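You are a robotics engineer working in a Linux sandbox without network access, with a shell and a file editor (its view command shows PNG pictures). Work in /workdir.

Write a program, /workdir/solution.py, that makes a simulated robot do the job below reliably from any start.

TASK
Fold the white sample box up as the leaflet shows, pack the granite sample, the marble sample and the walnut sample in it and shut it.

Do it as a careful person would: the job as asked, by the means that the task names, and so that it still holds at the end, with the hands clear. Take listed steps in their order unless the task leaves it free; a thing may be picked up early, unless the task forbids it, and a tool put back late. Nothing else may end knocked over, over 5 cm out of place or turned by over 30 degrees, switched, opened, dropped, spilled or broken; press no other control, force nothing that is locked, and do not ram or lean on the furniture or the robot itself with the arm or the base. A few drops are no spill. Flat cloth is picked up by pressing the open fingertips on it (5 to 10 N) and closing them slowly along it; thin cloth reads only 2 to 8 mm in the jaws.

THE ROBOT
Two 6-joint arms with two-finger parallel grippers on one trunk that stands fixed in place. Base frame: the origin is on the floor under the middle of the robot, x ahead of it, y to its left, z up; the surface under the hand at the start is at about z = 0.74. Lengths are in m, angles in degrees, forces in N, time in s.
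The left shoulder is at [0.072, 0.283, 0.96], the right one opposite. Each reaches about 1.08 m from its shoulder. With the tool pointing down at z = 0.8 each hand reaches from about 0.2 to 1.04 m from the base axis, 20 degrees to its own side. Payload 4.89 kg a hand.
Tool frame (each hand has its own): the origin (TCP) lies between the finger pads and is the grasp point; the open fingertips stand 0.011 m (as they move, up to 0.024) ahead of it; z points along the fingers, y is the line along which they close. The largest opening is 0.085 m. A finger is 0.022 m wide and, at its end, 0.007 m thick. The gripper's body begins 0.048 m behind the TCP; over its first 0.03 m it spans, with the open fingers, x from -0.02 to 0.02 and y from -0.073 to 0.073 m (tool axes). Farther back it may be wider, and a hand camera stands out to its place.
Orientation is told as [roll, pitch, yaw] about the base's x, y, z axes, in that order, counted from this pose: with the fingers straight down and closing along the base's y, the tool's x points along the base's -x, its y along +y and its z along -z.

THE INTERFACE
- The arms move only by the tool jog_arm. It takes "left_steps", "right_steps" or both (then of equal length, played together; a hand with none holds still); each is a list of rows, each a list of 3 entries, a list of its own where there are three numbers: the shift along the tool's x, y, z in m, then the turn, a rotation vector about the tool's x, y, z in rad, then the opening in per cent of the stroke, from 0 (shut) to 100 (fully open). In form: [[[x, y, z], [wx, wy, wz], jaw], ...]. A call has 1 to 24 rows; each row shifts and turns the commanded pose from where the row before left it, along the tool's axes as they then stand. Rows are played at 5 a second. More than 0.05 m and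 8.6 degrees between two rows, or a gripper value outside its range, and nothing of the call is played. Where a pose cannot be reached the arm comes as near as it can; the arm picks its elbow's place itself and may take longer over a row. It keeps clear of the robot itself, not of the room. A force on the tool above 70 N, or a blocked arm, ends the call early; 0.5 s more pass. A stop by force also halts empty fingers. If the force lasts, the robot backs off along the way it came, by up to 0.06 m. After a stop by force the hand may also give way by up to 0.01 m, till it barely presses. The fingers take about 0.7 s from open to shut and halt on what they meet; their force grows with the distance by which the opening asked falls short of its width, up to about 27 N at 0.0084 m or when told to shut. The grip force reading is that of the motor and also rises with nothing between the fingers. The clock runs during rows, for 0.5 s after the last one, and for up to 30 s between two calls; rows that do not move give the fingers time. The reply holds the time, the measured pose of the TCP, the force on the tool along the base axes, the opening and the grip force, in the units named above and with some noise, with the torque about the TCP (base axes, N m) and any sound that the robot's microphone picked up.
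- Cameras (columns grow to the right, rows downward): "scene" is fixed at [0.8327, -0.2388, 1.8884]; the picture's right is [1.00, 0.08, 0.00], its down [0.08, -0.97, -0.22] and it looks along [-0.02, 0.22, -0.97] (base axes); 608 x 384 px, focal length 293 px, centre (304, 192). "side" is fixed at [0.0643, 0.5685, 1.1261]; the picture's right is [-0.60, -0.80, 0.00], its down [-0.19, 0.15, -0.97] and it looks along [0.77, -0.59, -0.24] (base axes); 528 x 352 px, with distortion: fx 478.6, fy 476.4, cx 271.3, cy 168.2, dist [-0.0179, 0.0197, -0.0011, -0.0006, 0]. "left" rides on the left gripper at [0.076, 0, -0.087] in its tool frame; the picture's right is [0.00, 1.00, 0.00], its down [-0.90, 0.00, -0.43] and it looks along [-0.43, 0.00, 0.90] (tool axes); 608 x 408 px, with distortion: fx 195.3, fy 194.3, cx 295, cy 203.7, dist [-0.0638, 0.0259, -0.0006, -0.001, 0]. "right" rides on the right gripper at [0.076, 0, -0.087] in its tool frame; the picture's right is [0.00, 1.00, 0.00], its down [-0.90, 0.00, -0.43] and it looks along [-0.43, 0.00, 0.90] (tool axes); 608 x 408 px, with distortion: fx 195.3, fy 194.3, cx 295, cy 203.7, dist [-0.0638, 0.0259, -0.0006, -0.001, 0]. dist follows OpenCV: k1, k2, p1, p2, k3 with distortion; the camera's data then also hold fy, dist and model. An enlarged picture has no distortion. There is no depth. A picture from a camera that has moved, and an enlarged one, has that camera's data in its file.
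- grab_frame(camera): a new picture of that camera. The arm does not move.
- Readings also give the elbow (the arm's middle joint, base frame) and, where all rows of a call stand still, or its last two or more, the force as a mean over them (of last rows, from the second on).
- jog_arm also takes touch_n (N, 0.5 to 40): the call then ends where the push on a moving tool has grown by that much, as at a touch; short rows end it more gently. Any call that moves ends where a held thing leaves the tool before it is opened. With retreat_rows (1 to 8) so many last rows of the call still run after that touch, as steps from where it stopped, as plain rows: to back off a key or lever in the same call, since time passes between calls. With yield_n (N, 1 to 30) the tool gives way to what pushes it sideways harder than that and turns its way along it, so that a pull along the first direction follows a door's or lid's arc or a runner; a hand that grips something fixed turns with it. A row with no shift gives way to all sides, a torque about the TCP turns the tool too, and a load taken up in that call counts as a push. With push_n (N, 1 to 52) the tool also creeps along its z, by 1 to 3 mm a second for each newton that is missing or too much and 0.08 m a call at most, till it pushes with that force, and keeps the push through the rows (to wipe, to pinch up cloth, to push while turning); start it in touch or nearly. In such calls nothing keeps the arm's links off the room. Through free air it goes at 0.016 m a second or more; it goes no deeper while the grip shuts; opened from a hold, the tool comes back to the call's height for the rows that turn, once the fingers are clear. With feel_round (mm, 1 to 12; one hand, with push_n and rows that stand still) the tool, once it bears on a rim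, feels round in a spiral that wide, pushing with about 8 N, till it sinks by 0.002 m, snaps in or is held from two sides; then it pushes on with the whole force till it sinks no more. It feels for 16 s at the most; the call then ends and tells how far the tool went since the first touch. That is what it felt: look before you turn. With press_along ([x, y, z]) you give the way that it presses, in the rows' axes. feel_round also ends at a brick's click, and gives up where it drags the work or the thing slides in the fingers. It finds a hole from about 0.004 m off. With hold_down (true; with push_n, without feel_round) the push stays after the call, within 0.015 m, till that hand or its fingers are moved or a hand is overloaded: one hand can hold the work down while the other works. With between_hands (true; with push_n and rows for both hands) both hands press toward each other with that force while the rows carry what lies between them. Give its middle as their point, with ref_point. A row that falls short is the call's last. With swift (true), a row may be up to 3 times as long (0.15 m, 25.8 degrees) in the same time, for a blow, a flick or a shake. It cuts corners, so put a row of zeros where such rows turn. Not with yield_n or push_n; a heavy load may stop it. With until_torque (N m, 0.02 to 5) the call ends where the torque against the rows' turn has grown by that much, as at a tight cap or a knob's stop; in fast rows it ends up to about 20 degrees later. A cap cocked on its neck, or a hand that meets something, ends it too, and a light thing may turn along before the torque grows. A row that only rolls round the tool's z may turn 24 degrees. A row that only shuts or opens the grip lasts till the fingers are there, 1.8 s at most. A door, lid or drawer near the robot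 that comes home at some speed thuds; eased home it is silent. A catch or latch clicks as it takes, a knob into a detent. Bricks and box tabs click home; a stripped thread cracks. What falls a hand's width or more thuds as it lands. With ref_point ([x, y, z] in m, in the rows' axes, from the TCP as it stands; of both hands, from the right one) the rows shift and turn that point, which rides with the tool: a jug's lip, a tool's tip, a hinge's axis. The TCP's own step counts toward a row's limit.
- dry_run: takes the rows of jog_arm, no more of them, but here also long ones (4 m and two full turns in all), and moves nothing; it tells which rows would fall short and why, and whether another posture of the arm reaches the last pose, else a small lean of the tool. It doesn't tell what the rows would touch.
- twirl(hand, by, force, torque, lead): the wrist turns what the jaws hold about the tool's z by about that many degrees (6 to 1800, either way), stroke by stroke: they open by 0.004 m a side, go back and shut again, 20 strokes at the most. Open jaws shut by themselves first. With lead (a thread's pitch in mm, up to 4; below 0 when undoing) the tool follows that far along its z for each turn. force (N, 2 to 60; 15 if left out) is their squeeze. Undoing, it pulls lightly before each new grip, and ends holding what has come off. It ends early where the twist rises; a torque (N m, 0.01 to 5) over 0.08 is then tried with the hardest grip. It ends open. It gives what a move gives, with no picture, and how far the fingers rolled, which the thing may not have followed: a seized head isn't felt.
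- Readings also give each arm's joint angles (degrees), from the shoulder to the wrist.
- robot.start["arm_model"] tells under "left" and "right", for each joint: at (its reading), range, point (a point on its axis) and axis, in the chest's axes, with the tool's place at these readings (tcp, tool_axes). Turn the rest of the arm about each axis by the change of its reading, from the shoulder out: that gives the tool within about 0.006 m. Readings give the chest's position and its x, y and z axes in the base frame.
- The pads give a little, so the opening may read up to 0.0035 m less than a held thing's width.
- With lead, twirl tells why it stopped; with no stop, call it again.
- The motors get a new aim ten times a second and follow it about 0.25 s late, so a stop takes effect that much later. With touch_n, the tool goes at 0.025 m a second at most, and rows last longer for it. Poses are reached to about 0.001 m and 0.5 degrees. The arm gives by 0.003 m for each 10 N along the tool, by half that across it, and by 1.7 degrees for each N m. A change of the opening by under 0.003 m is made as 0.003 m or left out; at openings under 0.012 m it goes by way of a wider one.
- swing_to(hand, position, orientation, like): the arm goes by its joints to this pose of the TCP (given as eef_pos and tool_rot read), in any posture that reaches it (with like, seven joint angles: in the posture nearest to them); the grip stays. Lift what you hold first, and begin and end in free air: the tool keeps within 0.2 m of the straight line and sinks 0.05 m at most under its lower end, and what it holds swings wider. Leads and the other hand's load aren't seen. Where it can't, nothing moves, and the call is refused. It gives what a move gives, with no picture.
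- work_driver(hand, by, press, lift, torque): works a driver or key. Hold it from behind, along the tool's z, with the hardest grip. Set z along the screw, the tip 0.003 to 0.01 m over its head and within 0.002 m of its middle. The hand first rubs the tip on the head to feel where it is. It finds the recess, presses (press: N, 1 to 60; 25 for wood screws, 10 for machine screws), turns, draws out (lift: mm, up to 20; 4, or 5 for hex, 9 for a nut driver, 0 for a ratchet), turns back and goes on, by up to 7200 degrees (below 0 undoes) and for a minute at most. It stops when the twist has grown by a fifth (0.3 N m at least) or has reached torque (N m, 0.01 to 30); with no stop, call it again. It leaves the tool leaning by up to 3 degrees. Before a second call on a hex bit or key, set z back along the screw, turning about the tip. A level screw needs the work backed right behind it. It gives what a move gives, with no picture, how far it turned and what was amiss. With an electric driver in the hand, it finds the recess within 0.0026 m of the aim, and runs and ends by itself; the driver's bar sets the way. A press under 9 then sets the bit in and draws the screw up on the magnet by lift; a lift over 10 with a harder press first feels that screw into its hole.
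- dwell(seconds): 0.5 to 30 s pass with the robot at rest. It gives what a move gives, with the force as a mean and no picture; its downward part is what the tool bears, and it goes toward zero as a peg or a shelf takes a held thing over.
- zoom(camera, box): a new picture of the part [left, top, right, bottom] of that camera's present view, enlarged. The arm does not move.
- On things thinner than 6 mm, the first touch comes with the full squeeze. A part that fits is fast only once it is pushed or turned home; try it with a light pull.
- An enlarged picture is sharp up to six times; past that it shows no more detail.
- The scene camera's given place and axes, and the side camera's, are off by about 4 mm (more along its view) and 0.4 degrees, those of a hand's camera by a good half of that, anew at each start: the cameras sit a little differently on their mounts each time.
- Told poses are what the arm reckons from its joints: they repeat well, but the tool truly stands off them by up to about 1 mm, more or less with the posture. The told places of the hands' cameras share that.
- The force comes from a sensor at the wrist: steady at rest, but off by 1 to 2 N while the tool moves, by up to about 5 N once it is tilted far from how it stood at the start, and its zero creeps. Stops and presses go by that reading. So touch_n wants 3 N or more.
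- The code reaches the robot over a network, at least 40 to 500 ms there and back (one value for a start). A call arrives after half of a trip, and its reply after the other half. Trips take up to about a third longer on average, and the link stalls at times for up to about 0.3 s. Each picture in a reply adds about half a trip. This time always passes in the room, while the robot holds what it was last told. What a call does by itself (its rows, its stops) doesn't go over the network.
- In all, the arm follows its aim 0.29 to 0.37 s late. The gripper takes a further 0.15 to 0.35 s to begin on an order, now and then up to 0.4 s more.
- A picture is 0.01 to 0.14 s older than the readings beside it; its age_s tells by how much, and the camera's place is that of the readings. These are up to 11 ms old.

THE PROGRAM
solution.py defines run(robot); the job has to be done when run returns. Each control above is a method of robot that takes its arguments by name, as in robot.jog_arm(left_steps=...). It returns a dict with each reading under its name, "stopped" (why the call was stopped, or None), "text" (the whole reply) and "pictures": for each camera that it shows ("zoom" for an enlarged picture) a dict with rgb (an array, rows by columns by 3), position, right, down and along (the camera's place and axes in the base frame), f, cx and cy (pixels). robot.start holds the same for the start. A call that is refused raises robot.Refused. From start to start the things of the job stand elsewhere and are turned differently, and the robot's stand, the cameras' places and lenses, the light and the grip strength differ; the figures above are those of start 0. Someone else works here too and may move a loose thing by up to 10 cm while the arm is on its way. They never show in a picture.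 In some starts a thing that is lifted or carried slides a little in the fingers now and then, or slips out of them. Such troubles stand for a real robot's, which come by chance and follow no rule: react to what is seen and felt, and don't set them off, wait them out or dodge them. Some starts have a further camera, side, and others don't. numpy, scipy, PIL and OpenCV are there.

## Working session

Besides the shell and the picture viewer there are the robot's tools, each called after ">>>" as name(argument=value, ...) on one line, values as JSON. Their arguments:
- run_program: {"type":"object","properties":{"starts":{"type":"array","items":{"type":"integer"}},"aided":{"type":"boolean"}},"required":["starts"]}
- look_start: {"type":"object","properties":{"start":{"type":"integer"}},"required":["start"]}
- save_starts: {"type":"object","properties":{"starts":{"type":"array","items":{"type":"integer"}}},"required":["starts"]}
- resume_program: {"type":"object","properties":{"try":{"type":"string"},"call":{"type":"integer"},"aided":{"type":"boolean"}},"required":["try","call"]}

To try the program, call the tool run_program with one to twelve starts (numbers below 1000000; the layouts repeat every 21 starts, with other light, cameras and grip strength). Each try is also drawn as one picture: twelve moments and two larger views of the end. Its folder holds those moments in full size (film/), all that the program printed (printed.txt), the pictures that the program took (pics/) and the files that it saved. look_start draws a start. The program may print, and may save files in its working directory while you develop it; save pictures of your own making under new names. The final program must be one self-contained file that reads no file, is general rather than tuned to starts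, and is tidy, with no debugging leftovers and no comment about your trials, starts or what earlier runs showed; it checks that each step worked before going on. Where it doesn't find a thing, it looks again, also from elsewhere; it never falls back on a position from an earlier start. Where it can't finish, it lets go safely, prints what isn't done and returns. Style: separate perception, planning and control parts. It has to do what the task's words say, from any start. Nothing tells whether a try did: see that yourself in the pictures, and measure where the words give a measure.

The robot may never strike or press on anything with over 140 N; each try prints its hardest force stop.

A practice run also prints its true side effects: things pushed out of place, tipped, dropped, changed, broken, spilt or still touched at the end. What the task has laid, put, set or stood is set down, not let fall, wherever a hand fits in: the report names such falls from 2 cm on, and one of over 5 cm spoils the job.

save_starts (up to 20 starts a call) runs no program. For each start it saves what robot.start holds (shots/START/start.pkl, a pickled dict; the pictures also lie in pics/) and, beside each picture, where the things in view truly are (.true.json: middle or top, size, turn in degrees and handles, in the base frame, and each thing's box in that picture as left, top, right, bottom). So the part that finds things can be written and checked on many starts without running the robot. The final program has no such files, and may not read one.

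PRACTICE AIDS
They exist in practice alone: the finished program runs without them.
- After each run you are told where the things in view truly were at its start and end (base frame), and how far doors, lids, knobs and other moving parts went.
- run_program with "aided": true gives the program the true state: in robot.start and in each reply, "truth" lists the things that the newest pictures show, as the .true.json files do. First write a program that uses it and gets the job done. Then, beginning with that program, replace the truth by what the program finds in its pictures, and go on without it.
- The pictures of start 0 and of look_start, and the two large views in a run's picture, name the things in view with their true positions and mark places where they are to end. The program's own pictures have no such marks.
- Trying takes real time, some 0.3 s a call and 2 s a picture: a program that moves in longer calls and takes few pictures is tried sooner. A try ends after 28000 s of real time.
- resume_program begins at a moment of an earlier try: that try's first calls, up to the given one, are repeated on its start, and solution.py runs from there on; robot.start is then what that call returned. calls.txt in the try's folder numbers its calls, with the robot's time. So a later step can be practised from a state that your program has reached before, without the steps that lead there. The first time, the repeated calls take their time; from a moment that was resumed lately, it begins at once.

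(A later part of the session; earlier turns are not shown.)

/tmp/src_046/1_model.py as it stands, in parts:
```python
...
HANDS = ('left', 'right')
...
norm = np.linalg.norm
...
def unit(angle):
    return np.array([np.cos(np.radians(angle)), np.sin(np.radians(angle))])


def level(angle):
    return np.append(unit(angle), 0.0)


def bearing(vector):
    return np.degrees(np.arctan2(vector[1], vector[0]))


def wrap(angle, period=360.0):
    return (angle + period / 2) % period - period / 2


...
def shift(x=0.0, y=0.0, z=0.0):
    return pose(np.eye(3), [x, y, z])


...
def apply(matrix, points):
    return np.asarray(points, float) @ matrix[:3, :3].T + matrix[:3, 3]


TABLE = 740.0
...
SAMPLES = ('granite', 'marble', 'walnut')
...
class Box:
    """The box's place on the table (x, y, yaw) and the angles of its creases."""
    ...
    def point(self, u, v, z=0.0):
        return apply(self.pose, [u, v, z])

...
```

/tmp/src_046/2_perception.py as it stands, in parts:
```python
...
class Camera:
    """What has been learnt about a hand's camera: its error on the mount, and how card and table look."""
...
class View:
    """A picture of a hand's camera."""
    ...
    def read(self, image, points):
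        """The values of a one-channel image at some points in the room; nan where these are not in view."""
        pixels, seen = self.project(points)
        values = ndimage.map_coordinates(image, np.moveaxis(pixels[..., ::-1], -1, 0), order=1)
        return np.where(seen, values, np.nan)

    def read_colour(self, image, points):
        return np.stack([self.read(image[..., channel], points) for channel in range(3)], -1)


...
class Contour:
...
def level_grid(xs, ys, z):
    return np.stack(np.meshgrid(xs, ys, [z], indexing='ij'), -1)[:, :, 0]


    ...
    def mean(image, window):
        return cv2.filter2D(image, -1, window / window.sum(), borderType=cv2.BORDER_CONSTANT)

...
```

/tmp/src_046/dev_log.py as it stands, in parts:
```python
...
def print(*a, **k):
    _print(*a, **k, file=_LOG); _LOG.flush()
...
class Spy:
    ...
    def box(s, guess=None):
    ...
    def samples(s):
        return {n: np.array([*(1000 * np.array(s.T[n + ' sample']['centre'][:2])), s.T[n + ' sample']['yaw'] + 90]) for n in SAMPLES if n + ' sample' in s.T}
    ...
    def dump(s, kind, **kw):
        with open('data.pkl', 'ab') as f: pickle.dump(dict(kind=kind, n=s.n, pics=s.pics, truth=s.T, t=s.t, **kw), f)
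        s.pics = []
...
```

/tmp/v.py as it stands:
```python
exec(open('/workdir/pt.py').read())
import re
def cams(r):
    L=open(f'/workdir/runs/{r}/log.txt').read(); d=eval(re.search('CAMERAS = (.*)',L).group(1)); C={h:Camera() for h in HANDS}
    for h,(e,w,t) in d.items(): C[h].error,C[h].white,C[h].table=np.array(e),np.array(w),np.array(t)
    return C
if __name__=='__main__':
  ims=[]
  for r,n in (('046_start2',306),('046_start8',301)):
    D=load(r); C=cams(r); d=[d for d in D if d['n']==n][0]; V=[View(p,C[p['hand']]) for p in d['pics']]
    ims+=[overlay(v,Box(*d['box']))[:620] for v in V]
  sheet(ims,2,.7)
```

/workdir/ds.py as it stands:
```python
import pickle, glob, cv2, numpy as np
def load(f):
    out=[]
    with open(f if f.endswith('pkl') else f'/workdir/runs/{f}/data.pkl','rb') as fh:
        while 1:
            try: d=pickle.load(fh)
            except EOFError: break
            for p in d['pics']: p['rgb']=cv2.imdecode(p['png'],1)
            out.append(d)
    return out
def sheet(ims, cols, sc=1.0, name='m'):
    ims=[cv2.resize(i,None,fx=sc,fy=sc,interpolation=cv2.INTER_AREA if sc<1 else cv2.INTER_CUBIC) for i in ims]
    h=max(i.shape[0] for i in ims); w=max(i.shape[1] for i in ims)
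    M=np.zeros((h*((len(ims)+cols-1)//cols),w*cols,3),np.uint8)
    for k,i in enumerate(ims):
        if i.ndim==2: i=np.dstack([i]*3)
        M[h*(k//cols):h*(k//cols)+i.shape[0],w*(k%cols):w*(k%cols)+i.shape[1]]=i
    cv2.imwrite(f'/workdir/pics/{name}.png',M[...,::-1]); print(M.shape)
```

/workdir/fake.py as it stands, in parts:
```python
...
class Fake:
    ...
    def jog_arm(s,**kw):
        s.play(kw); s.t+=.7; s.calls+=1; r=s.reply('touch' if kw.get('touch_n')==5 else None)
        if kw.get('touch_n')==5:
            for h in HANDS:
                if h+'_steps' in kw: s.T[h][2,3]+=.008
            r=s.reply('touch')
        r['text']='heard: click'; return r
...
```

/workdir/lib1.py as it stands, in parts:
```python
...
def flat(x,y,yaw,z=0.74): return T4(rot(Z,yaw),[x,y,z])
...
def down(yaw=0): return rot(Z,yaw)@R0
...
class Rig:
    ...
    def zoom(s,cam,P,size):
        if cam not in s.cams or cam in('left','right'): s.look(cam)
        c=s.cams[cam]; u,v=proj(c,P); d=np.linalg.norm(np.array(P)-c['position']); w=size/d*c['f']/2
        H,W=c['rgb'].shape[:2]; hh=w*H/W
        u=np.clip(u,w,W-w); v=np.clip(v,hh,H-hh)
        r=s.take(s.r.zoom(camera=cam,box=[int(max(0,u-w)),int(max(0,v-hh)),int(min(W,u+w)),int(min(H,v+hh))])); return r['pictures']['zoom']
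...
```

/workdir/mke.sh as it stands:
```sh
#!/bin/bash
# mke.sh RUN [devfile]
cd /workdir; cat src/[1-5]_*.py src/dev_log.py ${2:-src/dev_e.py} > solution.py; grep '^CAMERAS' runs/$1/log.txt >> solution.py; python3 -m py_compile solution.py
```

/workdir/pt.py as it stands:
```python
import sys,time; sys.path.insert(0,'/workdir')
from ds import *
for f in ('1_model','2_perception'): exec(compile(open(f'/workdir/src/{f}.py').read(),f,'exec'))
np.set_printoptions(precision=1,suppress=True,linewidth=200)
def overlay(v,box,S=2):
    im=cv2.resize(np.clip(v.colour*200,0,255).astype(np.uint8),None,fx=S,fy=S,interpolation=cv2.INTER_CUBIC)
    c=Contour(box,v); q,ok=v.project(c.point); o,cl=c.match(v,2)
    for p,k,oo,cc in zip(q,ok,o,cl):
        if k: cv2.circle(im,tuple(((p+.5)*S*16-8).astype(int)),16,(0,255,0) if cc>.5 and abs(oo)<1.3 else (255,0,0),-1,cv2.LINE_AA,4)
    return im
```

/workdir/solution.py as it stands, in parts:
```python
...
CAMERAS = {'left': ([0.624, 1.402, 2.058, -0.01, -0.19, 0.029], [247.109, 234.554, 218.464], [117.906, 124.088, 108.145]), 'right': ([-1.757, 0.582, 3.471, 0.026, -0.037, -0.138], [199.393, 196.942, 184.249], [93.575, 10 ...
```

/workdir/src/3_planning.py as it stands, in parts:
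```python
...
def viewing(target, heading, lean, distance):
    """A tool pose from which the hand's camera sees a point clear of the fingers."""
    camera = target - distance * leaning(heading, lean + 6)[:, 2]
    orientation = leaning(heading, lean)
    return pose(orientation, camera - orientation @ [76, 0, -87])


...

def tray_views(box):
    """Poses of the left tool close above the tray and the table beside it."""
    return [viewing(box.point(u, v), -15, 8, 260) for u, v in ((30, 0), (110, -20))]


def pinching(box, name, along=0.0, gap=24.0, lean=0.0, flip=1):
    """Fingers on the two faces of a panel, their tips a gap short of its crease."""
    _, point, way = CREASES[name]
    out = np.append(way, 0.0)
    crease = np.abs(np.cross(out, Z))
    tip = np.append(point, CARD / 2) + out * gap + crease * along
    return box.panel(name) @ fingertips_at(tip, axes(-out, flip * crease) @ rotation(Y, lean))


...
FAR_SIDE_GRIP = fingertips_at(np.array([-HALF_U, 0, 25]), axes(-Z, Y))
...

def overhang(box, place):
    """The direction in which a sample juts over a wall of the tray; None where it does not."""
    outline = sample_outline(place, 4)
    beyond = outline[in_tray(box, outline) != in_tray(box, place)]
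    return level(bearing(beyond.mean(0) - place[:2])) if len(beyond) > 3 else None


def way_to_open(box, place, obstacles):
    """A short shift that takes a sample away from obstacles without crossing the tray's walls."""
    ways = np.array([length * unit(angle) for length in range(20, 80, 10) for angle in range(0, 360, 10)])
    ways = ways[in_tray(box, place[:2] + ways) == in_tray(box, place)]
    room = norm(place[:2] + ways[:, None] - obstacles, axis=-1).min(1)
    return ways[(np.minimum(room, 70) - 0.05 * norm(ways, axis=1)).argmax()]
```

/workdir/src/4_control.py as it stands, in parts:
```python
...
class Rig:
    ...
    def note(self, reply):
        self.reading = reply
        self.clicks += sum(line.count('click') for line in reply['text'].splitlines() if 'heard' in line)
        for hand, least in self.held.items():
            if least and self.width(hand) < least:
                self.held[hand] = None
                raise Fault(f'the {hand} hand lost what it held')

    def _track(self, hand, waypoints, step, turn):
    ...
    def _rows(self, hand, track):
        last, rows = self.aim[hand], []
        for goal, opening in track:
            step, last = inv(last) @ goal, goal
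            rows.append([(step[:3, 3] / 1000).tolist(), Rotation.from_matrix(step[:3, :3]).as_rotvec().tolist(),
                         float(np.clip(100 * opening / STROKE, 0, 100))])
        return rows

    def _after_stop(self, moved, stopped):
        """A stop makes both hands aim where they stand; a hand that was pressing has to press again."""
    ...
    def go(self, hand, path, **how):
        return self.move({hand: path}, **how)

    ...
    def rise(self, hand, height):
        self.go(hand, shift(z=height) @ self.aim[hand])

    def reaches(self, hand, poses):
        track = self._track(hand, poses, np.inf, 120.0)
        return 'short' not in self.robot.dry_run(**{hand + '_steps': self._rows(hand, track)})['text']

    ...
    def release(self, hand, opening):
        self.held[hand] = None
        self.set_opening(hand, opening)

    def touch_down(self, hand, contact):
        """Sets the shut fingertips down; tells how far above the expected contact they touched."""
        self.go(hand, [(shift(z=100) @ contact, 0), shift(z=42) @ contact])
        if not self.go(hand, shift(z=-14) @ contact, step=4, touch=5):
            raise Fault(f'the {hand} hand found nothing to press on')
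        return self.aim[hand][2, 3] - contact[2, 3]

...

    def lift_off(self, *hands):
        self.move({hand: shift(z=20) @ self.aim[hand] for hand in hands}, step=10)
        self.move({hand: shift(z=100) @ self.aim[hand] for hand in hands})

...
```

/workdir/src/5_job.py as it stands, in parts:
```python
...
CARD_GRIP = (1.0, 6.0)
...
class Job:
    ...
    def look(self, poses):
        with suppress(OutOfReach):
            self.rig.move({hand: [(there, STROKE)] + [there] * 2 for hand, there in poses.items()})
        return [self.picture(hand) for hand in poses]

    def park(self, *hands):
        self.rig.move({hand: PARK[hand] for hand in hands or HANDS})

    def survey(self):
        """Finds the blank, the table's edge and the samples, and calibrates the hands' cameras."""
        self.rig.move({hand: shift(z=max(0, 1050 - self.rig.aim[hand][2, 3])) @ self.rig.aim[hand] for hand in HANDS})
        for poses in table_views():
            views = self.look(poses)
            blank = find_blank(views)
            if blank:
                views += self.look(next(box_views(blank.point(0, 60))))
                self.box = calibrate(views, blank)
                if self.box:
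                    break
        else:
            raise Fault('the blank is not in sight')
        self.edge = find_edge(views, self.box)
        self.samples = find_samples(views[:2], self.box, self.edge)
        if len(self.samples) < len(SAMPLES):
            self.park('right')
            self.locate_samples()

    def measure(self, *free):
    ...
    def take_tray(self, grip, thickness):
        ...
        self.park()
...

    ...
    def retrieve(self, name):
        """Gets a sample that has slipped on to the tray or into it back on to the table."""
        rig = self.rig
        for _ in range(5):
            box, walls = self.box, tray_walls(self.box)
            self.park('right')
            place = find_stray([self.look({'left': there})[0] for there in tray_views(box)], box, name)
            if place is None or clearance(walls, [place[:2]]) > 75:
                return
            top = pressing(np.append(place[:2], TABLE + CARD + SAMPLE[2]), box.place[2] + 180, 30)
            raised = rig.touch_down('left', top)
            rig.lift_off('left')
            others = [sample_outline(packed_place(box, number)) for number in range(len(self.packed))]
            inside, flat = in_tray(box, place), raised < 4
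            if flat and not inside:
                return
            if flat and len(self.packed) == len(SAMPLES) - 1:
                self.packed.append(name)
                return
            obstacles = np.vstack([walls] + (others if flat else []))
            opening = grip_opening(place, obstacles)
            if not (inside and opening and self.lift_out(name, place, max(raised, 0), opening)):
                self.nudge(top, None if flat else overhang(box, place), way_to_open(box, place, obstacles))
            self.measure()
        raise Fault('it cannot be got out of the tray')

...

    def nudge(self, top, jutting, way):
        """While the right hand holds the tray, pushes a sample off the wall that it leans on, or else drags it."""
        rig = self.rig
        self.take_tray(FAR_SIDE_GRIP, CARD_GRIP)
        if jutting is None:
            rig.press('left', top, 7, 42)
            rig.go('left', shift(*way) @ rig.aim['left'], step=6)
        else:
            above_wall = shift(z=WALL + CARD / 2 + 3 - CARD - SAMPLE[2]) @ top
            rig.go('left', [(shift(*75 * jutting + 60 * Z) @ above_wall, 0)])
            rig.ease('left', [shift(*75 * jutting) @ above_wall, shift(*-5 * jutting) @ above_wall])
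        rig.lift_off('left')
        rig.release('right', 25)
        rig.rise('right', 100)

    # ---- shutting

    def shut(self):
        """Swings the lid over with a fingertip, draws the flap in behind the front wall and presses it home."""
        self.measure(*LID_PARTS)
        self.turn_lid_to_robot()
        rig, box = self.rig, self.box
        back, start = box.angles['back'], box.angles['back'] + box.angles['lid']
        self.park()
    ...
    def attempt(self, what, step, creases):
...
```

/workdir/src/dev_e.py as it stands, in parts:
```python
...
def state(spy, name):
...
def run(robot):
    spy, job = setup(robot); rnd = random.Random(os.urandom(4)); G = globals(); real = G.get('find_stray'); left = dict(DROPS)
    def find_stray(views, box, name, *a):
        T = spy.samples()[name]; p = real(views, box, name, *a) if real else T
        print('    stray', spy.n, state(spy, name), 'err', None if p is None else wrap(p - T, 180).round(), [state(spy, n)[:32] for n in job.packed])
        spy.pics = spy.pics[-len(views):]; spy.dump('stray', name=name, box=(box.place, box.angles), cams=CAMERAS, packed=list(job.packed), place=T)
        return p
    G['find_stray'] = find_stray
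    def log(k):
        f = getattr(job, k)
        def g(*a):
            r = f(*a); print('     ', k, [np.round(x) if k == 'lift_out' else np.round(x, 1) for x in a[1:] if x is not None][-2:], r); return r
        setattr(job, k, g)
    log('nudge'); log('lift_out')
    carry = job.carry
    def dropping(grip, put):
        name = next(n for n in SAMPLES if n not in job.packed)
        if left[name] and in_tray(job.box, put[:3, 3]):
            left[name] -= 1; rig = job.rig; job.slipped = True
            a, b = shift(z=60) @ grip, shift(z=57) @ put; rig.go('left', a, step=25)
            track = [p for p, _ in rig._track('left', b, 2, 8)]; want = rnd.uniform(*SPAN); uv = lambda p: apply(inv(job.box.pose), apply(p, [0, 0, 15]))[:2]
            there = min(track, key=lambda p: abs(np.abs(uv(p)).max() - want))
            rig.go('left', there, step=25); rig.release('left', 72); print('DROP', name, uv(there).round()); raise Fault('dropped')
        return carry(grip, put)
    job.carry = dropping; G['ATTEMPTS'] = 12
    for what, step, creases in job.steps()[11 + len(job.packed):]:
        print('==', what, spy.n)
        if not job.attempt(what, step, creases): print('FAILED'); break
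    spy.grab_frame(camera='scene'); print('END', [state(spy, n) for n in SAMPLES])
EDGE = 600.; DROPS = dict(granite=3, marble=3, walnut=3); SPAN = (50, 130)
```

View /workdir/pics/m.png

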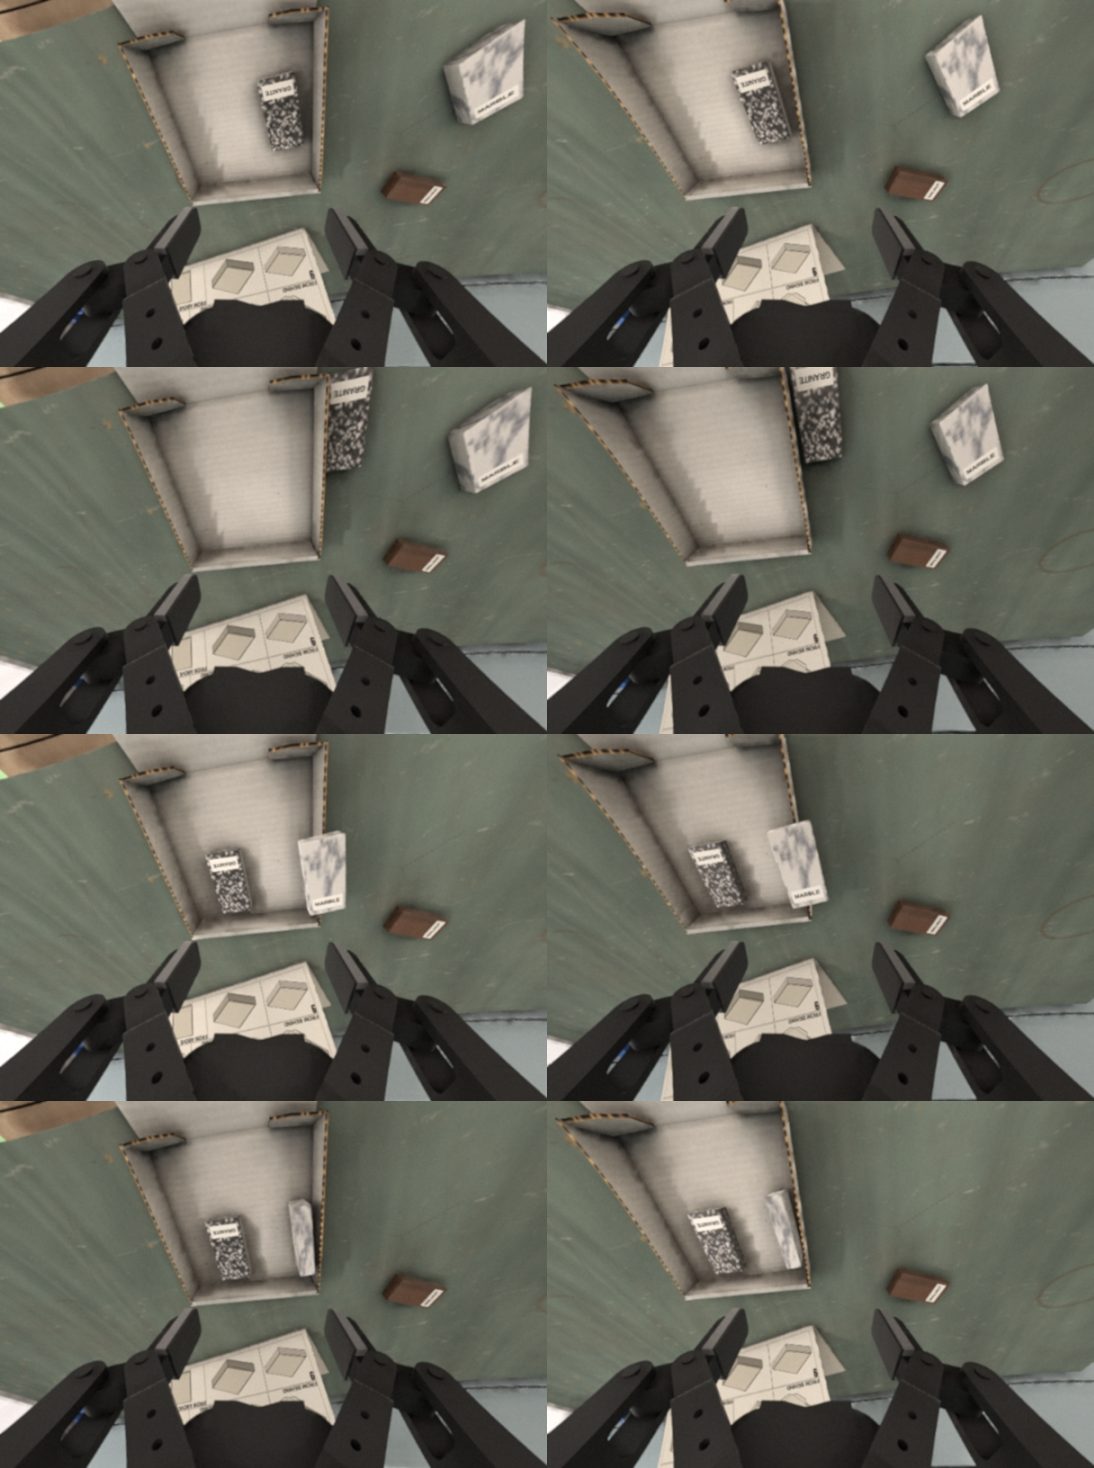

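```bash
cd /workdir && python3 - <<'E'
from ds import *
D=load('048_start9')
for k in (0,4,5): print(D[k]['truth'][D[k]['name']+' sample'])
E
cat fake.py | head -80; grep -n "zoom" -r src lib*.py e*.py | head
```

```text
{'name': 'granite sample', 'centre': [0.75, -0.117, 0.753], 'size': [0.045, 0.09, 0.02], 'yaw': -93.0, 'tilt': 0, 'foot_top_z': [0.743, 0.763], 't': 778.9}
{'name': 'marble sample', 'centre': [0.784, -0.082, 0.794], 'size': [0.045, 0.09, 0.02], 'yaw': 89.0, 'tilt': 1, 'foot_top_z': [0.784, 0.805], 't': 1032.4}
{'name': 'marble sample', 'centre': [0.782, -0.102, 0.765], 'size': [0.045, 0.09, 0.02], 'yaw': 160.0, 'tilt': 90, 'foot_top_z': [0.743, 0.788], 't': 1083.0}
import sys,os,pickle,json,glob
os.chdir('/tmp'); L={}; exec(open('/workdir/lib1.py').read(),L)
exec(''.join(open(f).read() for f in sorted(glob.glob('/workdir/src/[1-5]_*.py'))))
np.set_printoptions(precision=0,suppress=True,linewidth=200)
class Fake:
    Refused=KeyError
    def __init__(s,n):
        s.start=pickle.load(open(f'/workdir/shots/{n}/start.pkl','rb')); s.arm={h:L['Arm'](s.start,h) for h in HANDS}; s.q={h:s.arm[h].q0.copy() for h in HANDS}
        s.T={h:L['T4'](L['toR'](s.start[h+'_tool_rot']),s.start[h+'_eef_pos']) for h in HANDS}; s.w={h:.085 for h in HANDS}; s.t=0; s.calls=0; s.bad=set(); s.touch=False; s.ext={}
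    def where(s):
        f=sys._getframe(); o=[]
        while f:
            if isinstance(f.f_locals.get('self'),Job): o.append(f'{f.f_code.co_name}:{f.f_lineno}')
            f=f.f_back
        return o[:2]
    def play(s,kw,dry=False):
        bad=False
        for h in HANDS:
            T,q=s.T[h],s.q[h]
            for r in kw.get(h+'_steps',[]):
                if not dry: assert norm(r[0])<=.0501 and norm(r[1])<=np.radians(8.6),r
                for k in range(n:=8 if dry else 1):
                    Q=T@L['T4'](Rotation.from_rotvec(np.array(r[1])*(k+1)/n).as_matrix(),np.array(r[0])*(k+1)/n); q1,e=s.arm[h].ik(Q,q); jump=np.abs(q1-q).max(); q=q1
                    if e>0.001 or (jump>30 and not dry) or q[2]<(3 if dry else float(os.environ.get('QMIN',8))):
                        bad=True
                        if not dry and (k_:=(h,str(s.where()))) not in s.bad: s.bad.add(k_); print('  BAD',k_,round(e*1000),q,Q[:3,3]*1000)
                T=Q
                if not dry: s.w[h]=r[2]*.00085; s.t+=.2
            if not dry: s.T[h],s.q[h]=T,q
        return bad
    def reply(s,stopped=None):
        r=dict(text='',stopped=stopped,time=s.t)
        for h in HANDS: r.update({h+'_eef_pos':s.T[h][:3,3],h+'_tool_rot':L['toRPY'](s.T[h][:3,:3]),h+'_gripper_width':s.w[h],h+'_contact_force':[0,0,5]})
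        return r
    def jog_arm(s,**kw):
        s.play(kw); s.t+=.7; s.calls+=1; r=s.reply('touch' if kw.get('touch_n')==5 else None)
        if kw.get('touch_n')==5:
            for h in HANDS:
                if h+'_steps' in kw: s.T[h][2,3]+=.008
            r=s.reply('touch')
        r['text']='heard: click'; return r
    def dry_run(s,**kw): return dict(text='short' if s.play(kw,True) else '')
    def dwell(s,seconds): s.t+=seconds; return s.reply()
class World:
    def __init__(s,n):
        s.T={}
        for f in glob.glob(f'/workdir/shots/{n}/pics/*.true.json'): s.T.update({t['name']:t for t in json.load(open(f))['things']})
        s.S={n:np.array([*(1000*np.array(s.T[n+' sample']['centre'][:2])),s.T[n+' sample']['yaw']+90]) for n in SAMPLES}; s.n=0
def find_edge(*a): return Edge(float(os.environ.get('EDGE',650 if n in (4,5,19) else 600)),0.)
def find_blank(v): b=W.T['white sample box']; return Box([1000*b['centre'][0],1000*b['centre'][1],b['yaw']%360])
def calibrate(v,b): return b
def find_samples(*a): return {n:p for n,p in W.S.items() if n not in j.packed}
def sample_shift(*a): return 0
def fit_box(v,g,f): return g.moved(g.place+eval(os.environ.get('ERR','0'))) if g.angles['side_r']<1 and g.place[0]<700 else g
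def picture(s,h): W.n+=1
Job.picture=picture
def grasp(s,h,a,b): s.set_opening(h,0)
Rig.grasp=grasp
_slide=Job.slide_sample
def slide(s,name):
    w=next(slides(s.samples[name],s.obstacles(name),s.edge),None); print('  slide',name,s.samples[name],w); _slide(s,name); W.S[name]=W.S[name]+w
Job.slide_sample=slide
_route=route_blank
def route_blank(box,goal,S,edge):
    r=_route(box,goal,S,edge); ob=np.vstack([sample_outline(p) for p in S]); print('  route',len(r),'clear',round(clearance(footprint(box),ob)),round(min(clearance(footprint(box.moved(p)),ob) for p in r))); return r
_ct=Job.crease_tuck
def ct(s,name,hand,grip):
    if name=='flap': print('  flap',hand,grip.args[2:])
    _ct(s,name,hand,grip)
Job.crease_tuck=ct
if __name__=='__main__':
    for n in map(int,sys.argv[2:]):
        r=Fake(n); W=World(n); j=Job(r); print('start',n)
        st=j.steps()
        if sys.argv[1]=='ends':
            def jump():
                j.bring_to_edge(folding_place(j.samples.values(),j.edge)); j.box=Box([730,-180,90],dict.fromkeys(CREASES,88)).folded(back=30,lid=3)
            st=[st[0],('x',jump,None)]+st[11:14]; j.steps=lambda:st
        if sys.argv[1]=='views':
            def views():
src/dev_log.py:24:            if k in ('grab_frame', 'zoom') and kw['camera'] in HANDS:
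src/dev_log.py:25:                p = dict(r['pictures']['zoom' if k == 'zoom' else kw['camera']]); p['png'] = cv2.imencode('.png', p.pop('rgb'))[1]; p['hand'] = kw['camera']; s.pics.append(p)
lib0.py:78:    def zoom(s,cam,P,size):
lib0.py:82:        r=s.take(s.r.zoom(camera=cam,box=[int(max(0,u-w)),int(max(0,v-hh)),int(min(W,u+w)),int(min(H,v+hh))])); return r['pictures']['zoom']
lib1.py:147:    def zoom(s,cam,P,size):
lib1.py:152:        r=s.take(s.r.zoom(camera=cam,box=[int(max(0,u-w)),int(max(0,v-hh)),int(min(W,u+w)),int(min(H,v+hh))])); return r['pictures']['zoom']
```

```bash
cd /workdir && sed -n 80,100p fake.py; cat > /tmp/r.py <<'E'
import sys; sys.argv=['x']
exec(open('/workdir/fake.py').read().split("if __name__")[0])
for n in (0,4,9):
  r=Fake(n); j=Job(r); j.park()
  for hand,h in (('left',-15),('left',-30),('right',15),('right',0)):
    for d in (300,340,380,440):
      print(n,hand,h,d,[j.rig.reaches(hand,[viewing(np.array([x,y,TABLE])+d*.105*level(h),h,0,d)]) for x,y in ((750,-120),(770,-150),(800,-200),(850,-50),(900,100))])
E
python3 /tmp/r.py
```

```text
            def views():
                for p in table_views(): j.look(p)
                j.park('right')
                for p in sample_views(): j.look({'left':p})
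                for t in ([850,-60,740],[850,-340,740],[665,-310,740],[665,-250,740],[600,-180,780]):
                    for k,p in enumerate(box_views(np.array(t))): r.bad=set(); print(t,k); j.look(p)
                j.box=Box([700,-200,165],dict(side_r=85,side_l=85)); j.edge=Edge(600,0); j.slide_tray(np.array([665,-250,180.]),(5,5,5))
            j.steps=lambda:[('v',views,None)]
        j.run()
        print('  t',round(r.t),'calls',r.calls,'pics',W.n)
0 left -15 300 [False, False, False, False, False]
0 left -15 340 [False, False, False, False, False]
0 left -15 380 [False, False, False, False, False]
0 left -15 440 [False, False, False, False, False]
0 left -30 300 [False, False, False, False, False]
0 left -30 340 [False, False, False, False, False]
0 left -30 380 [False, False, False, False, False]
0 left -30 440 [False, False, False, False, False]
0 right 15 300 [True, True, True, False, False]
0 right 15 340 [True, True, True, False, False]
0 right 15 380 [True, True, True, False, False]
0 right 15 440 [True, True, False, False, False]
0 right 0 300 [True, True, True, False, False]
0 right 0 340 [True, True, True, False, False]
0 right 0 380 [True, True, True, False, False]
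0 right 0 440 [True, True, False, False, False]
4 left -15 300 [False, False, False, False, False]
4 left -15 340 [False, False, False, False, False]
4 left -15 380 [False, False, False, False, False]
4 left -15 440 [False, False, False, False, False]
4 left -30 300 [False, False, False, False, False]
4 left -30 340 [False, False, False, False, False]
4 left -30 380 [False, False, False, False, False]
4 left -30 440 [False, False, False, False, False]
4 right 15 300 [True, True, True, False, False]
4 right 15 340 [True, True, True, False, False]
4 right 15 380 [True, True, True, False, False]
4 right 15 440 [True, True, False, False, False]
4 right 0 300 [True, True, True, False, False]
4 right 0 340 [True, True, True, False, False]
4 right 0 380 [True, True, True, False, False]
4 right 0 440 [True, True, False, False, False]
9 left -15 300 [False, False, False, False, False]
9 left -15 340 [False, False, False, False, False]
9 left -15 380 [False, False, False, False, False]
9 left -15 440 [False, False, False, False, False]
9 left -30 300 [False, False, False, False, False]
9 left -30 340 [False, False, False, False, False]
9 left -30 380 [False, False, False, False, False]
9 left -30 440 [False, False, False, False, False]
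9 right 15 300 [True, True, True, False, False]
9 right 15 340 [True, True, True, False, False]
9 right 15 380 [True, True, True, False, False]
9 right 15 440 [True, True, False, False, False]
9 right 0 300 [True, True, True, False, False]
9 right 0 340 [True, True, True, False, False]
9 right 0 380 [True, True, True, False, False]
9 right 0 440 [True, True, False, False, False]
```

```bash
cd /workdir && python3 - <<'E'
import re
p='src/3_planning.py'; s=open(p).read()
a=s.index('def tray_views'); b=s.index('def pinching')
s=s[:a]+'''def overhead_view(box):
    """A pose of the right tool from which its camera looks straight down on the tray and the table beside it."""
    return viewing(box.point(50, 0) + 36 * level(15), 15, 0, 340)


'''+s[b:]
a=s.index('def overhang'); b=s.index('def way_to_open')
s=s[:a]+s[b:]
s=s.replace('''    """A short shift that takes a sample away from obstacles without crossing the tray's walls."""
    ways = np.array([length * unit(angle) for length in range(20, 80, 10) for angle in range(0, 360, 10)])''','''    """A short shift away from obstacles that crosses no wall; sideways is best, as that lays a sample flat."""
    ways = np.array([length * unit(angle) for length in range(30, 70, 10) for angle in range(0, 360, 10)])''')
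s=s.replace("return ways[(np.minimum(room, 70) - 0.05 * norm(ways, axis=1)).argmax()]","return ways[(np.minimum(room, 70) - 0.05 * norm(ways, axis=1) - 0.3 * np.abs(ways @ unit(place[2]))).argmax()]")
open(p,'w').write(s)

p='src/4_control.py'; s=open(p).read()
s=s.replace("shift(z=42) @ contact])","shift(z=50) @ contact])")
s=s.replace('''    def lift_off(''','''    def stroke(self, hand, way, force):
        """Draws the fingertips along; they follow what they bear on up and down."""
        track = self._track(hand, shift(*way) @ self.aim[hand], 5, 8)
        self.note(self.robot.jog_arm(push_n=force, press_along=(-Z @ self.aim[hand][:3, :3]).tolist(),
                                     **{hand + '_steps': self._rows(hand, track)}))
        self._after_stop([hand], self.reading['stopped'])

    def lift_off(''')
open(p,'w').write(s)

p='src/5_job.py'; s=open(p).read()
s=s.replace('''            self.park('right')
            place = find_stray([self.look({'left': there})[0] for there in tray_views(box)], box, name)
''','''            self.park('left')
            place = find_stray(self.look({'right': overhead_view(box)})[0], box, name)
            self.park('right')
''')
s=s.replace("self.nudge(top, None if flat else overhang(box, place), way_to_open(box, place, obstacles))","self.drag_stray(top, way_to_open(box, place, obstacles))")
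a=s.index('    def nudge('); b=s.index('    # ---- shutting')
s=s[:a]+'''    def drag_stray(self, top, way):
        """While the right hand holds the tray, a fingertip draws a sample away from a wall."""
        rig = self.rig
        self.take_tray(FAR_SIDE_GRIP, CARD_GRIP)
        rig.touch_down('left', top)
        rig.stroke('left', way, 7)
        rig.lift_off('left')
        rig.release('right', 25)
        rig.rise('right', 100)

'''+s[b:]
open(p,'w').write(s)

p='src/dev_e.py'; s=open(p).read()
a=s.index("    def find_stray"); b=s.index("    def log(k)")
s=s[:a]+'''    yaw0 = [0.]
    def find_stray(view, box, name, *a):
        T = spy.samples()[name].copy(); tilt = spy.T[name + ' sample']['tilt']
        if tilt > 50: T[2] = yaw0[0]
        p = real(view, box, name, *a) if real and REAL else T
        print('    stray', spy.n, state(spy, name), 'err', None if p is None else wrap(p - T, 180).round(), [state(spy, n)[:32] for n in job.packed])
        spy.pics = spy.pics[-1:]
        if not REAL:
            spy.zoom(camera='right', box=[145, 10, 445, 211]); job.look({'right': shift(y=-80) @ overhead_view(box)})
        spy.dump('stray', name=name, box=(box.place, box.angles), cams=CAMERAS, packed=list(job.packed), place=T)
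        if spy.n > BUDGET: raise KeyboardInterrupt
        return p
    G['find_stray'] = find_stray
'''+s[b:]
s=s.replace("if k == 'lift_out' else np.round(x, 1) for x in a[1:] if x is not None][-2:], r)","for x in a[1:]][-2 + (k != 'lift_out'):], r)").replace("log('nudge')","log('drag_stray')")
s=s.replace("rig.go('left', there, step=25);","yaw0[0] = bearing(there[:3, 1]) + 90; rig.go('left', there, step=25);")
s=s.replace('''        if not job.attempt(what, step, creases): print('FAILED'); break''','''        try:
            if not job.attempt(what, step, creases): print('FAILED'); break
        except KeyboardInterrupt: print('BUDGET'); break''')
s=s.replace("SPAN = (50, 130)","SPAN = (60, 118); REAL = False; BUDGET = 600")
open(p,'w').write(s)
E
./mke.sh 046_start9
```

```text
(no output)
```

>>> resume_program(try="046_start9", call=241, aided=true)

```text
start 9: the program ran to its end; ended at 1308 s after 289 calls; force stops 0; side effects: granite sample was dropped, not set down; granite sample was let fall 6 cm into its place; picture: runs/049_start9/film.png
truly, at the start (base frame, m): white sample box middle [0.778, -0.201, 0.741], turned 178.0 degrees; granite sample middle [0.66, 0.168, 0.75], turned -73.0 degrees; white sample box inside top [0.778, -0.202, 0.743], turned 178.0 degrees; marble sample middle [0.778, 0.126, 0.75], turned 118.0 degrees; walnut sample middle [0.931, 0.078, 0.75], turned 153.0 degrees; white sample box right back ear middle [0.655, -0.318, 0.741], turned to 0.0 degrees (shut 90.0, open 0.0); white sample box right side middle [0.66, -0.196, 0.741], turned to 0.0 degrees (shut 90.0, open 0.0); white sample box back wall middle [0.773, -0.324, 0.741], turned to -0.0 degrees (shut 90.0, open 0.0); white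 sample box right lid wing middle [0.659, -0.44, 0.741], turned to 0.0 degrees (shut 90.0, open 0.0); white sample box right front ear middle [0.665, -0.071, 0.741], turned to 0.0 degrees (shut 90.0, open 0.0); white sample box lid middle [0.768, -0.442, 0.741], turned to 0.0 degrees (shut 90.0, open 0.0); white sample box front wall middle [0.783, -0.078, 0.741], turned to -0.0 degrees (shut 90.0, open 0.0); white sample box wall top middle [0.784, -0.053, 0.741], turned to 0.0 degrees (shut 90.0, open 0.0); white sample box left back ear middle [0.89, -0.328, 0.741], turned to 0.0 degrees (shut 90.0, open 0.0); white sample box left side middle [0.896, -0.206, 0.741], turned to 0.0 degrees (shut 90.0, open 0.0); white sample box inner wall middle [0.785, -0.028, 0.741], turned to 0.0 degrees (shut 90.0, open 0.0)
truly, at the end (base frame, m): 
truly, parts that move: white sample box right back ear turns from 90 (shut) to 0 (open) degrees: 0 at the start, 0 to 86.2 on the way, 86.2 at the end; white sample box right side turns from 90 (shut) to 0 (open) degrees: 0 at the start, 0 to 89.2 on the way, 89.1 at the end; white sample box back wall turns from 90 (shut) to 0 (open) degrees: -0 at the start, -0 to 32.9 on the way, 32.3 at the end; white sample box right lid wing turns from 90 (shut) to 0 (open) degrees: 0 at the start, 0 to 85.6 on the way, 85.5 at the end; white sample box right front ear turns from 90 (shut) to 0 (open) degrees: 0 at the start, 0 to 89.5 on the way, 89.5 at the end; white sample box lid turns from 90 (shut) to 0 (open) degrees: 0 at the start, -1.5 to 0 on the way, -1.5 at the end; white sample box front wall turns from 90 (shut) to 0 (open) degrees: -0 at the start, -0 to 89.6 on the way, 89.5 at the end; white sample box wall top turns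 from 90 (shut) to 0 (open) degrees: 0 at the start, 0 to 78.4 on the way, 78.3 at the end
```

```bash
cd /workdir; cut -c1-170 runs/049_start9/log.txt | head -70
```

```text
== pack the granite sample 4
DROP granite [93. 28.]
Trying to pack the granite sample: dropped.
    stray 40 gra uvz [80. 26. 25.] yaw -36 tilt 90 top 48 box [ 750. -169.   82.] err [0. 0. 0.] []
      drag_stray [array([ -0., -60.])] None
    stray 66 gra uvz [13. 14. 13.] yaw -79 tilt 180 top 23 box [ 750. -171.   82.] err [0. 0. 0.] []
      lift_out [np.int64(0), np.float64(70.0)] True
    stray 89 gra uvz [319. 135.  10.] yaw -65 tilt 180 top 20 box [ 750. -171.   82.] err [0. 0. 0.] []
DROP granite [108.  36.]
Trying to pack the granite sample: dropped.
    stray 119 gra uvz [162.  46.  10.] yaw -86 tilt 0 top 20 box [ 750. -171.   82.] err [0. 0. 0.] []
DROP granite [113.  29.]
Trying to pack the granite sample: dropped.
    stray 151 gra uvz [112.  27.  70.] yaw -88 tilt 0 top 80 box [ 750. -171.   82.] err [0. 0. 0.] []
Trying to pack the granite sample: the left hand found nothing to press on.
    stray 167 gra uvz [112.  27.  70.] yaw -88 tilt 0 top 80 box [ 750. -171.   82.] err [0. 0. 0.] []
Trying to pack the granite sample: the left hand found nothing to press on.
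    stray 183 gra uvz [112.  27.  70.] yaw -88 tilt 0 top 80 box [ 750. -171.   82.] err [0. 0. 0.] []
Trying to pack the granite sample: the left hand found nothing to press on.
    stray 199 gra uvz [112.  27.  70.] yaw -88 tilt 0 top 80 box [ 750. -171.   82.] err [0. 0. 0.] []
Trying to pack the granite sample: the left hand found nothing to press on.
    stray 215 gra uvz [112.  27.  70.] yaw -88 tilt 0 top 80 box [ 750. -171.   82.] err [0. 0. 0.] []
Trying to pack the granite sample: the left hand found nothing to press on.
    stray 231 gra uvz [112.  27.  70.] yaw -88 tilt 0 top 80 box [ 750. -171.   82.] err [0. 0. 0.] []
Trying to pack the granite sample: the left hand found nothing to press on.
    stray 247 gra uvz [112.  27.  70.] yaw -88 tilt 0 top 80 box [ 750. -171.   82.] err [0. 0. 0.] []
Trying to pack the granite sample: the left hand found nothing to press on.
    stray 263 gra uvz [112.  27.  70.] yaw -88 tilt 0 top 80 box [ 750. -171.   82.] err [0. 0. 0.] []
Trying to pack the granite sample: the left hand found nothing to press on.
    stray 279 gra uvz [112.  27.  70.] yaw -88 tilt 0 top 80 box [ 750. -171.   82.] err [0. 0. 0.] []
Trying to pack the granite sample: the left hand found nothing to press on.
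FAILED
END ['gra uvz [112.  27.  70.] yaw -88 tilt 0 top 80 box [ 750. -171.   82.]', 'mar uvz [298.  14.  10.] yaw -54 tilt 0 top 20 box [ 750. -171.   82.]', 'wal uvz [ 272. -
```

```bash
cd /workdir && python3 - <<'E'
from ds import *
D=load('049_start9')
sheet([cv2.resize(p['rgb'],(608,408)) for k in (0,1,3,4) for p in D[k]['pics']],3,0.7); print([p['rgb'].shape for p in D[0]['pics']], {k:v for k,v in D[0]['pics'][1].items() if k not in('rgb','png')})
E
sed -n '/^13[0-9] /p;/^14[0-9] /p' runs/049_start9/trace.txt | cut -c1-120
```

```text
(1144, 1278, 3)
[(408, 608, 3), (410, 608, 3), (408, 608, 3)] {'position': array([ 0.7559, -0.1205,  1.0774]), 'right': array([-0.2618,  0.9651, -0.0027]), 'down': array([0.8695, 0.2371, 0.4333]), 'along': array([ 0.4188,  0.1112, -0.9013]), 'f': 381.3, 'cx': 303.0, 'cy': 394.5, 'age_s': 0.022, 'hand': 'right'}
132 959.2 ['look:1077'] l* p=[694.   -4.  864.3] F=[-0.8  0.3 -0.3] w=85.1/0 r  p=[ 500.3 -550.3 1049.5] F=[ 0.1 -0.1  0
134 961.3 ['take_sample:1424'] l* p=[712.2  -5.8 796.3] F=[-1.4 -0.3 -0.5] w=70.4/0 r  p=[ 500.3 -550.2 1049.5] F=[-0.1 
135 963.2 ['take_sample:1425'] l* p=[720.3  -6.6 767.7] F=[-1.3 -0.5  0.3] w=70.4/0 r  p=[ 500.3 -550.2 1049.5] F=[0.  0
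136 965.5 ['take_sample:1426'] l* p=[720.4  -6.3 767.8] F=[-0.6  0.2  0.4] w=44.9/42 r  p=[ 500.3 -550.2 1049.5] F=[-0.1
138 967.1 ['pack:1452'] l* p=[720.   -6.  826.9] F=[-1.3 -0.2 -2.7] w=44.9/43 r  p=[ 500.3 -550.2 1049.4] F=[0.  0.4 0.2
139 968.2 ['pack:1452'] l* p=[732.1 -54.8 827.2] F=[-1.4 -0.1 -2.7] w=44.9/42 r  p=[ 500.3 -550.3 1049.5] F=[ 0.1 -0.4  
140 969.9 ['pack:1452'] l* p=[732.2 -54.7 827.5] F=[-2.1  0.  -0.9] w=72.5/0 r  p=[ 500.3 -550.2 1049.5] F=[ 0.1 -0.1  0
141 971.0 ['back_off:1545'] l  p=[732.2 -54.7 827.5] F=[-2.  -0.1 -0.5] w=72.5/0 r* p=[ 500.3 -550.2 1049.5] F=[ 0.  -0.
142 972.5 ['back_off:1545'] l* p=[732.2 -54.7 827.5] F=[-1.8 -0.2 -0.6] w=85.1/0 r  p=[ 500.3 -550.2 1049.5] F=[0.  0.  
143 974.0 ['back_off:1548'] l* p=[716.7 -52.8 885.3] F=[-1.1 -0.5 -0.6] w=85.1/0 r  p=[ 500.3 -550.2 1049.4] F=[ 0.1 -0.
144 975.3 ['back_off:1550'] l* p=[ 716.8  -52.8 1000.3] F=[-2.  -0.1 -0.8] w=85.1/0 r  p=[ 500.3 -550.2 1049.5] F=[0.4 0
145 980.0 ['park:1081'] l* p=[ 418.2  680.2 1049.6] F=[-0.7 -0.9  0. ] w=85.1/0 r* p=[ 499.8 -550.2 1050. ] F=[0.  0.  0
146 984.9 ['look:1077'] l* p=[ 548.3  -51.6 1045.5] F=[-1.2 -0.5  0. ] w=85.1/0 r* p=[ 584.4 -195.9 1027.9] F=[-0.1 -0.8
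149 990.8 ['park:1081'] l* p=[ 419.1  680.5 1049.8] F=[-0.3 -0.4 -0.1] w=85.1/0 r  p=[ 584.4 -195.8 1028. ] F=[-0.1 -1. 
```

View /workdir/pics/m.png

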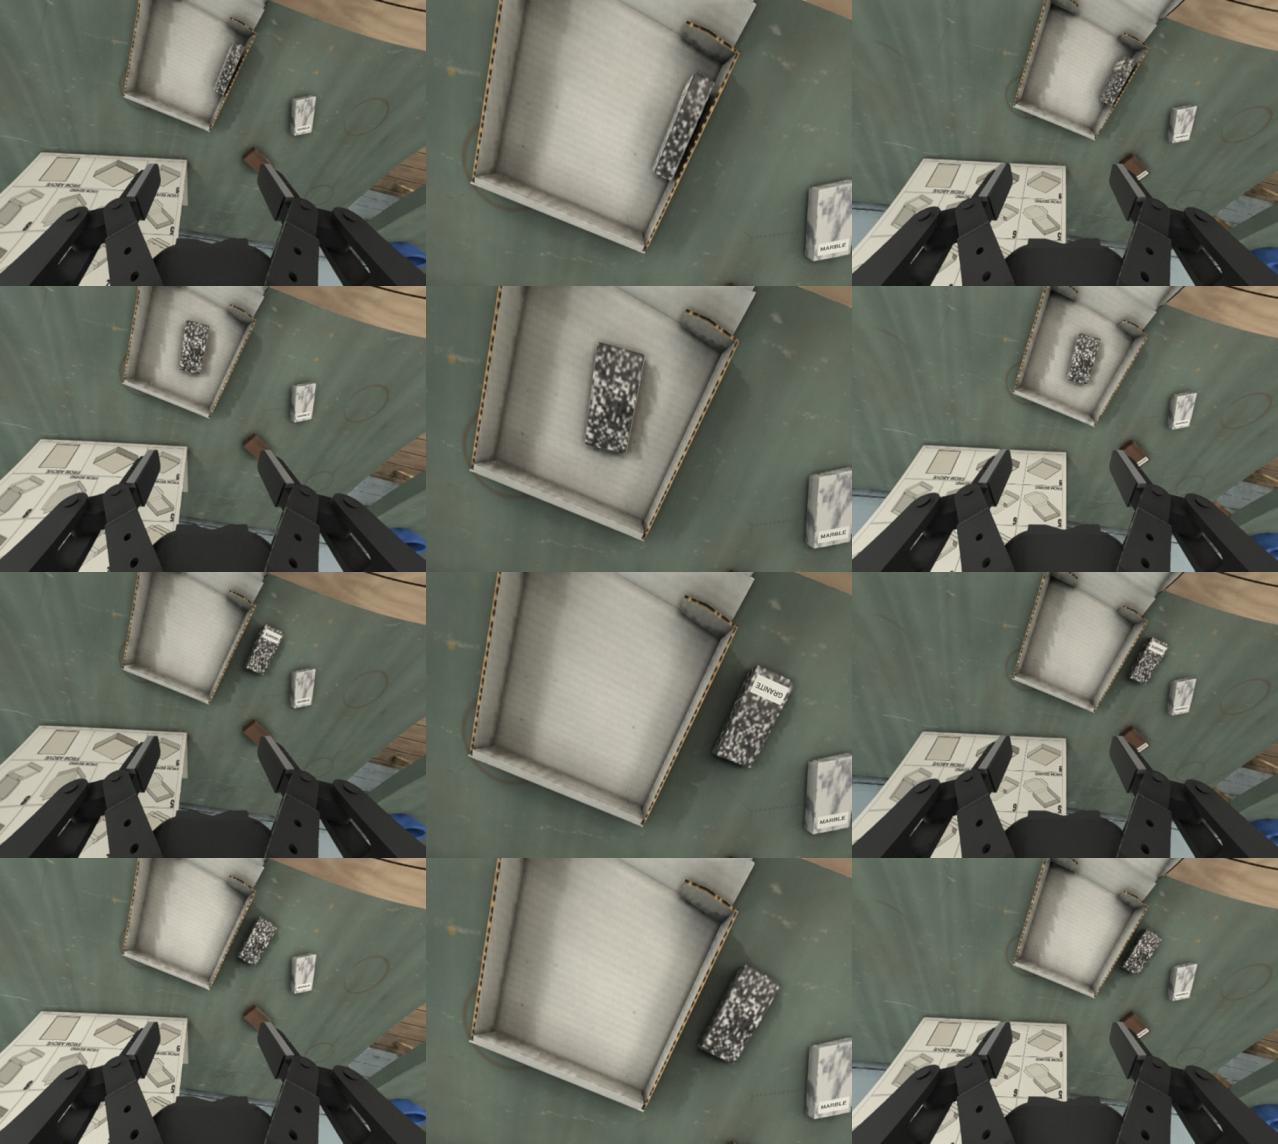

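```bash
cd /workdir && python3 - <<'E'
from ds import *
D=load('049_start9')
for k in (3,4,5): print(D[k]['t'],{n:(t['t'],t['centre']) for n,t in D[k]['truth'].items() if 'sample' in n})
E
ls runs/049_start9 runs/049_start9/pics | head -30; tail -3 runs/049_start9/printed.txt
```

```text
936.4 {'white sample box': (936.4, [0.75, -0.171, 0.741]), 'granite sample': (936.4, [0.727, -0.004, 0.75]), 'marble sample': (936.4, [0.778, 0.126, 0.75]), 'walnut sample': (936.4, [0.931, 0.078, 0.75])}
995.1 {'white sample box': (968.2, [0.75, -0.171, 0.741]), 'granite sample': (968.2, [0.739, -0.056, 0.81]), 'marble sample': (968.2, [0.778, 0.126, 0.75]), 'walnut sample': (968.2, [0.931, 0.078, 0.75])}
1032.7 {'white sample box': (968.2, [0.75, -0.171, 0.741]), 'granite sample': (968.2, [0.739, -0.056, 0.81]), 'marble sample': (968.2, [0.778, 0.126, 0.75]), 'walnut sample': (968.2, [0.931, 0.078, 0.75])}
runs/049_start9:
calls.txt
data.pkl
film
film.png
log.txt
pics
printed.txt
solution.py
trace.txt

runs/049_start9/pics:
289_left.json
289_left.png
290_scene.json
290_scene.png
292_right.json
292_right.png
293_left.json
293_left.png
302_right.json
302_right.png
303_left.json
303_left.png
306_left.json
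306_left.png
308_left.json
308_left.png
311_left.json
311_left.png
```

```bash
cd /workdir && python3 - <<'E'
import pickle,glob
for n in range(0,21):
    try: s=pickle.load(open(f'shots/{n}/start.pkl','rb'))
    except Exception: continue
    p=s['pictures']['right']; print(n,p['rgb'].shape,p['f'],p['cx'],p['cy'],end=' | ')
E
cat > /tmp/st.py <<'E'
exec(open('/tmp/v.py').read().split("if __name__")[0])
def likeness(view, name):
    light, red = view.colour.mean(2), np.clip(view.hue - 1.3, 0, 1)
    return {'walnut': red, 'marble': view.cover * light, 'granite': view.cover * (1 - red) * (1 - light)}[name]
def cases():
    for r in sys.argv[1:]:
        for d in load(r):
            if d['kind']!='stray': continue
            C={h:Camera() for h in HANDS}
            for h,(e,w,t) in d['cams'].items(): C[h].error,C[h].white,C[h].table=np.array(e),np.array(w),np.array(t)
            p=[p for p in d['pics'] if 'dist' not in p] or d['pics']
            yield r,d,View(p[0],C[p[0]['hand']])
if __name__=='__main__':
    ims=[]
    for r,d,v in cases():
        if (r,d['n']) not in [('049_start9',40+0),('049_start9',43),('049_start9',122),('048_start9',181),('048_start9',204)]: print(d['n'],end=' '); continue
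        box=Box(*d['box']); g=apply(box.pose,level_grid(np.arange(-120,220,1.5),np.arange(-150,150,1.5),30))
        ims+=[np.uint8(np.clip(np.nan_to_num(v.read_colour(v.colour,g))*220,0,255))]+[np.uint8(np.clip(np.nan_to_num(v.read(likeness(v,n),g))*240,0,255)) for n in SAMPLES]
    sheet(ims,4,1.3)
E
python3 /tmp/st.py 049_start9 048_start9
```

```text
0 (408, 608, 3) 195.3 295.0 203.7 | 1 (408, 608, 3) 195.3 295.0 203.7 | 2 (408, 608, 3) 195.3 295.0 203.7 | 3 (408, 608, 3) 195.3 295.0 203.7 | 4 (408, 608, 3) 195.3 295.0 203.7 | 5 (408, 608, 3) 195.3 295.0 203.7 | 6 (408, 608, 3) 195.3 295.0 203.7 | 7 (408, 608, 3) 195.3 295.0 203.7 | 8 (408, 608, 3) 195.3 295.0 203.7 | 9 (408, 608, 3) 195.3 295.0 203.7 | 10 (408, 608, 3) 195.3 295.0 203.7 | 11 (408, 608, 3) 195.3 295.0 203.7 | 12 (408, 608, 3) 195.3 295.0 203.7 | 13 (408, 608, 3) 195.3 295.0 203.7 | 14 (408, 608, 3) 195.3 295.0 203.7 | 15 (408, 608, 3) 195.3 295.0 203.7 | 16 (408, 608, 3) 195.3 295.0 203.7 | 17 (408, 608, 3) 195.3 295.0 203.7 | 18 (408, 608, 3) 195.3 295.0 203.7 | 19 (408, 608, 3) 195.3 295.0 203.7 | 69 92 154 170 186 202 218 234 250 266 282 42 63 91 129 227 250 273 304 327 350 373 396 427 450 473 496 519 550 573 596 619 642 673 696 719 742 765 796 809 822 835 848 861 (1180, 1040, 3)
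```

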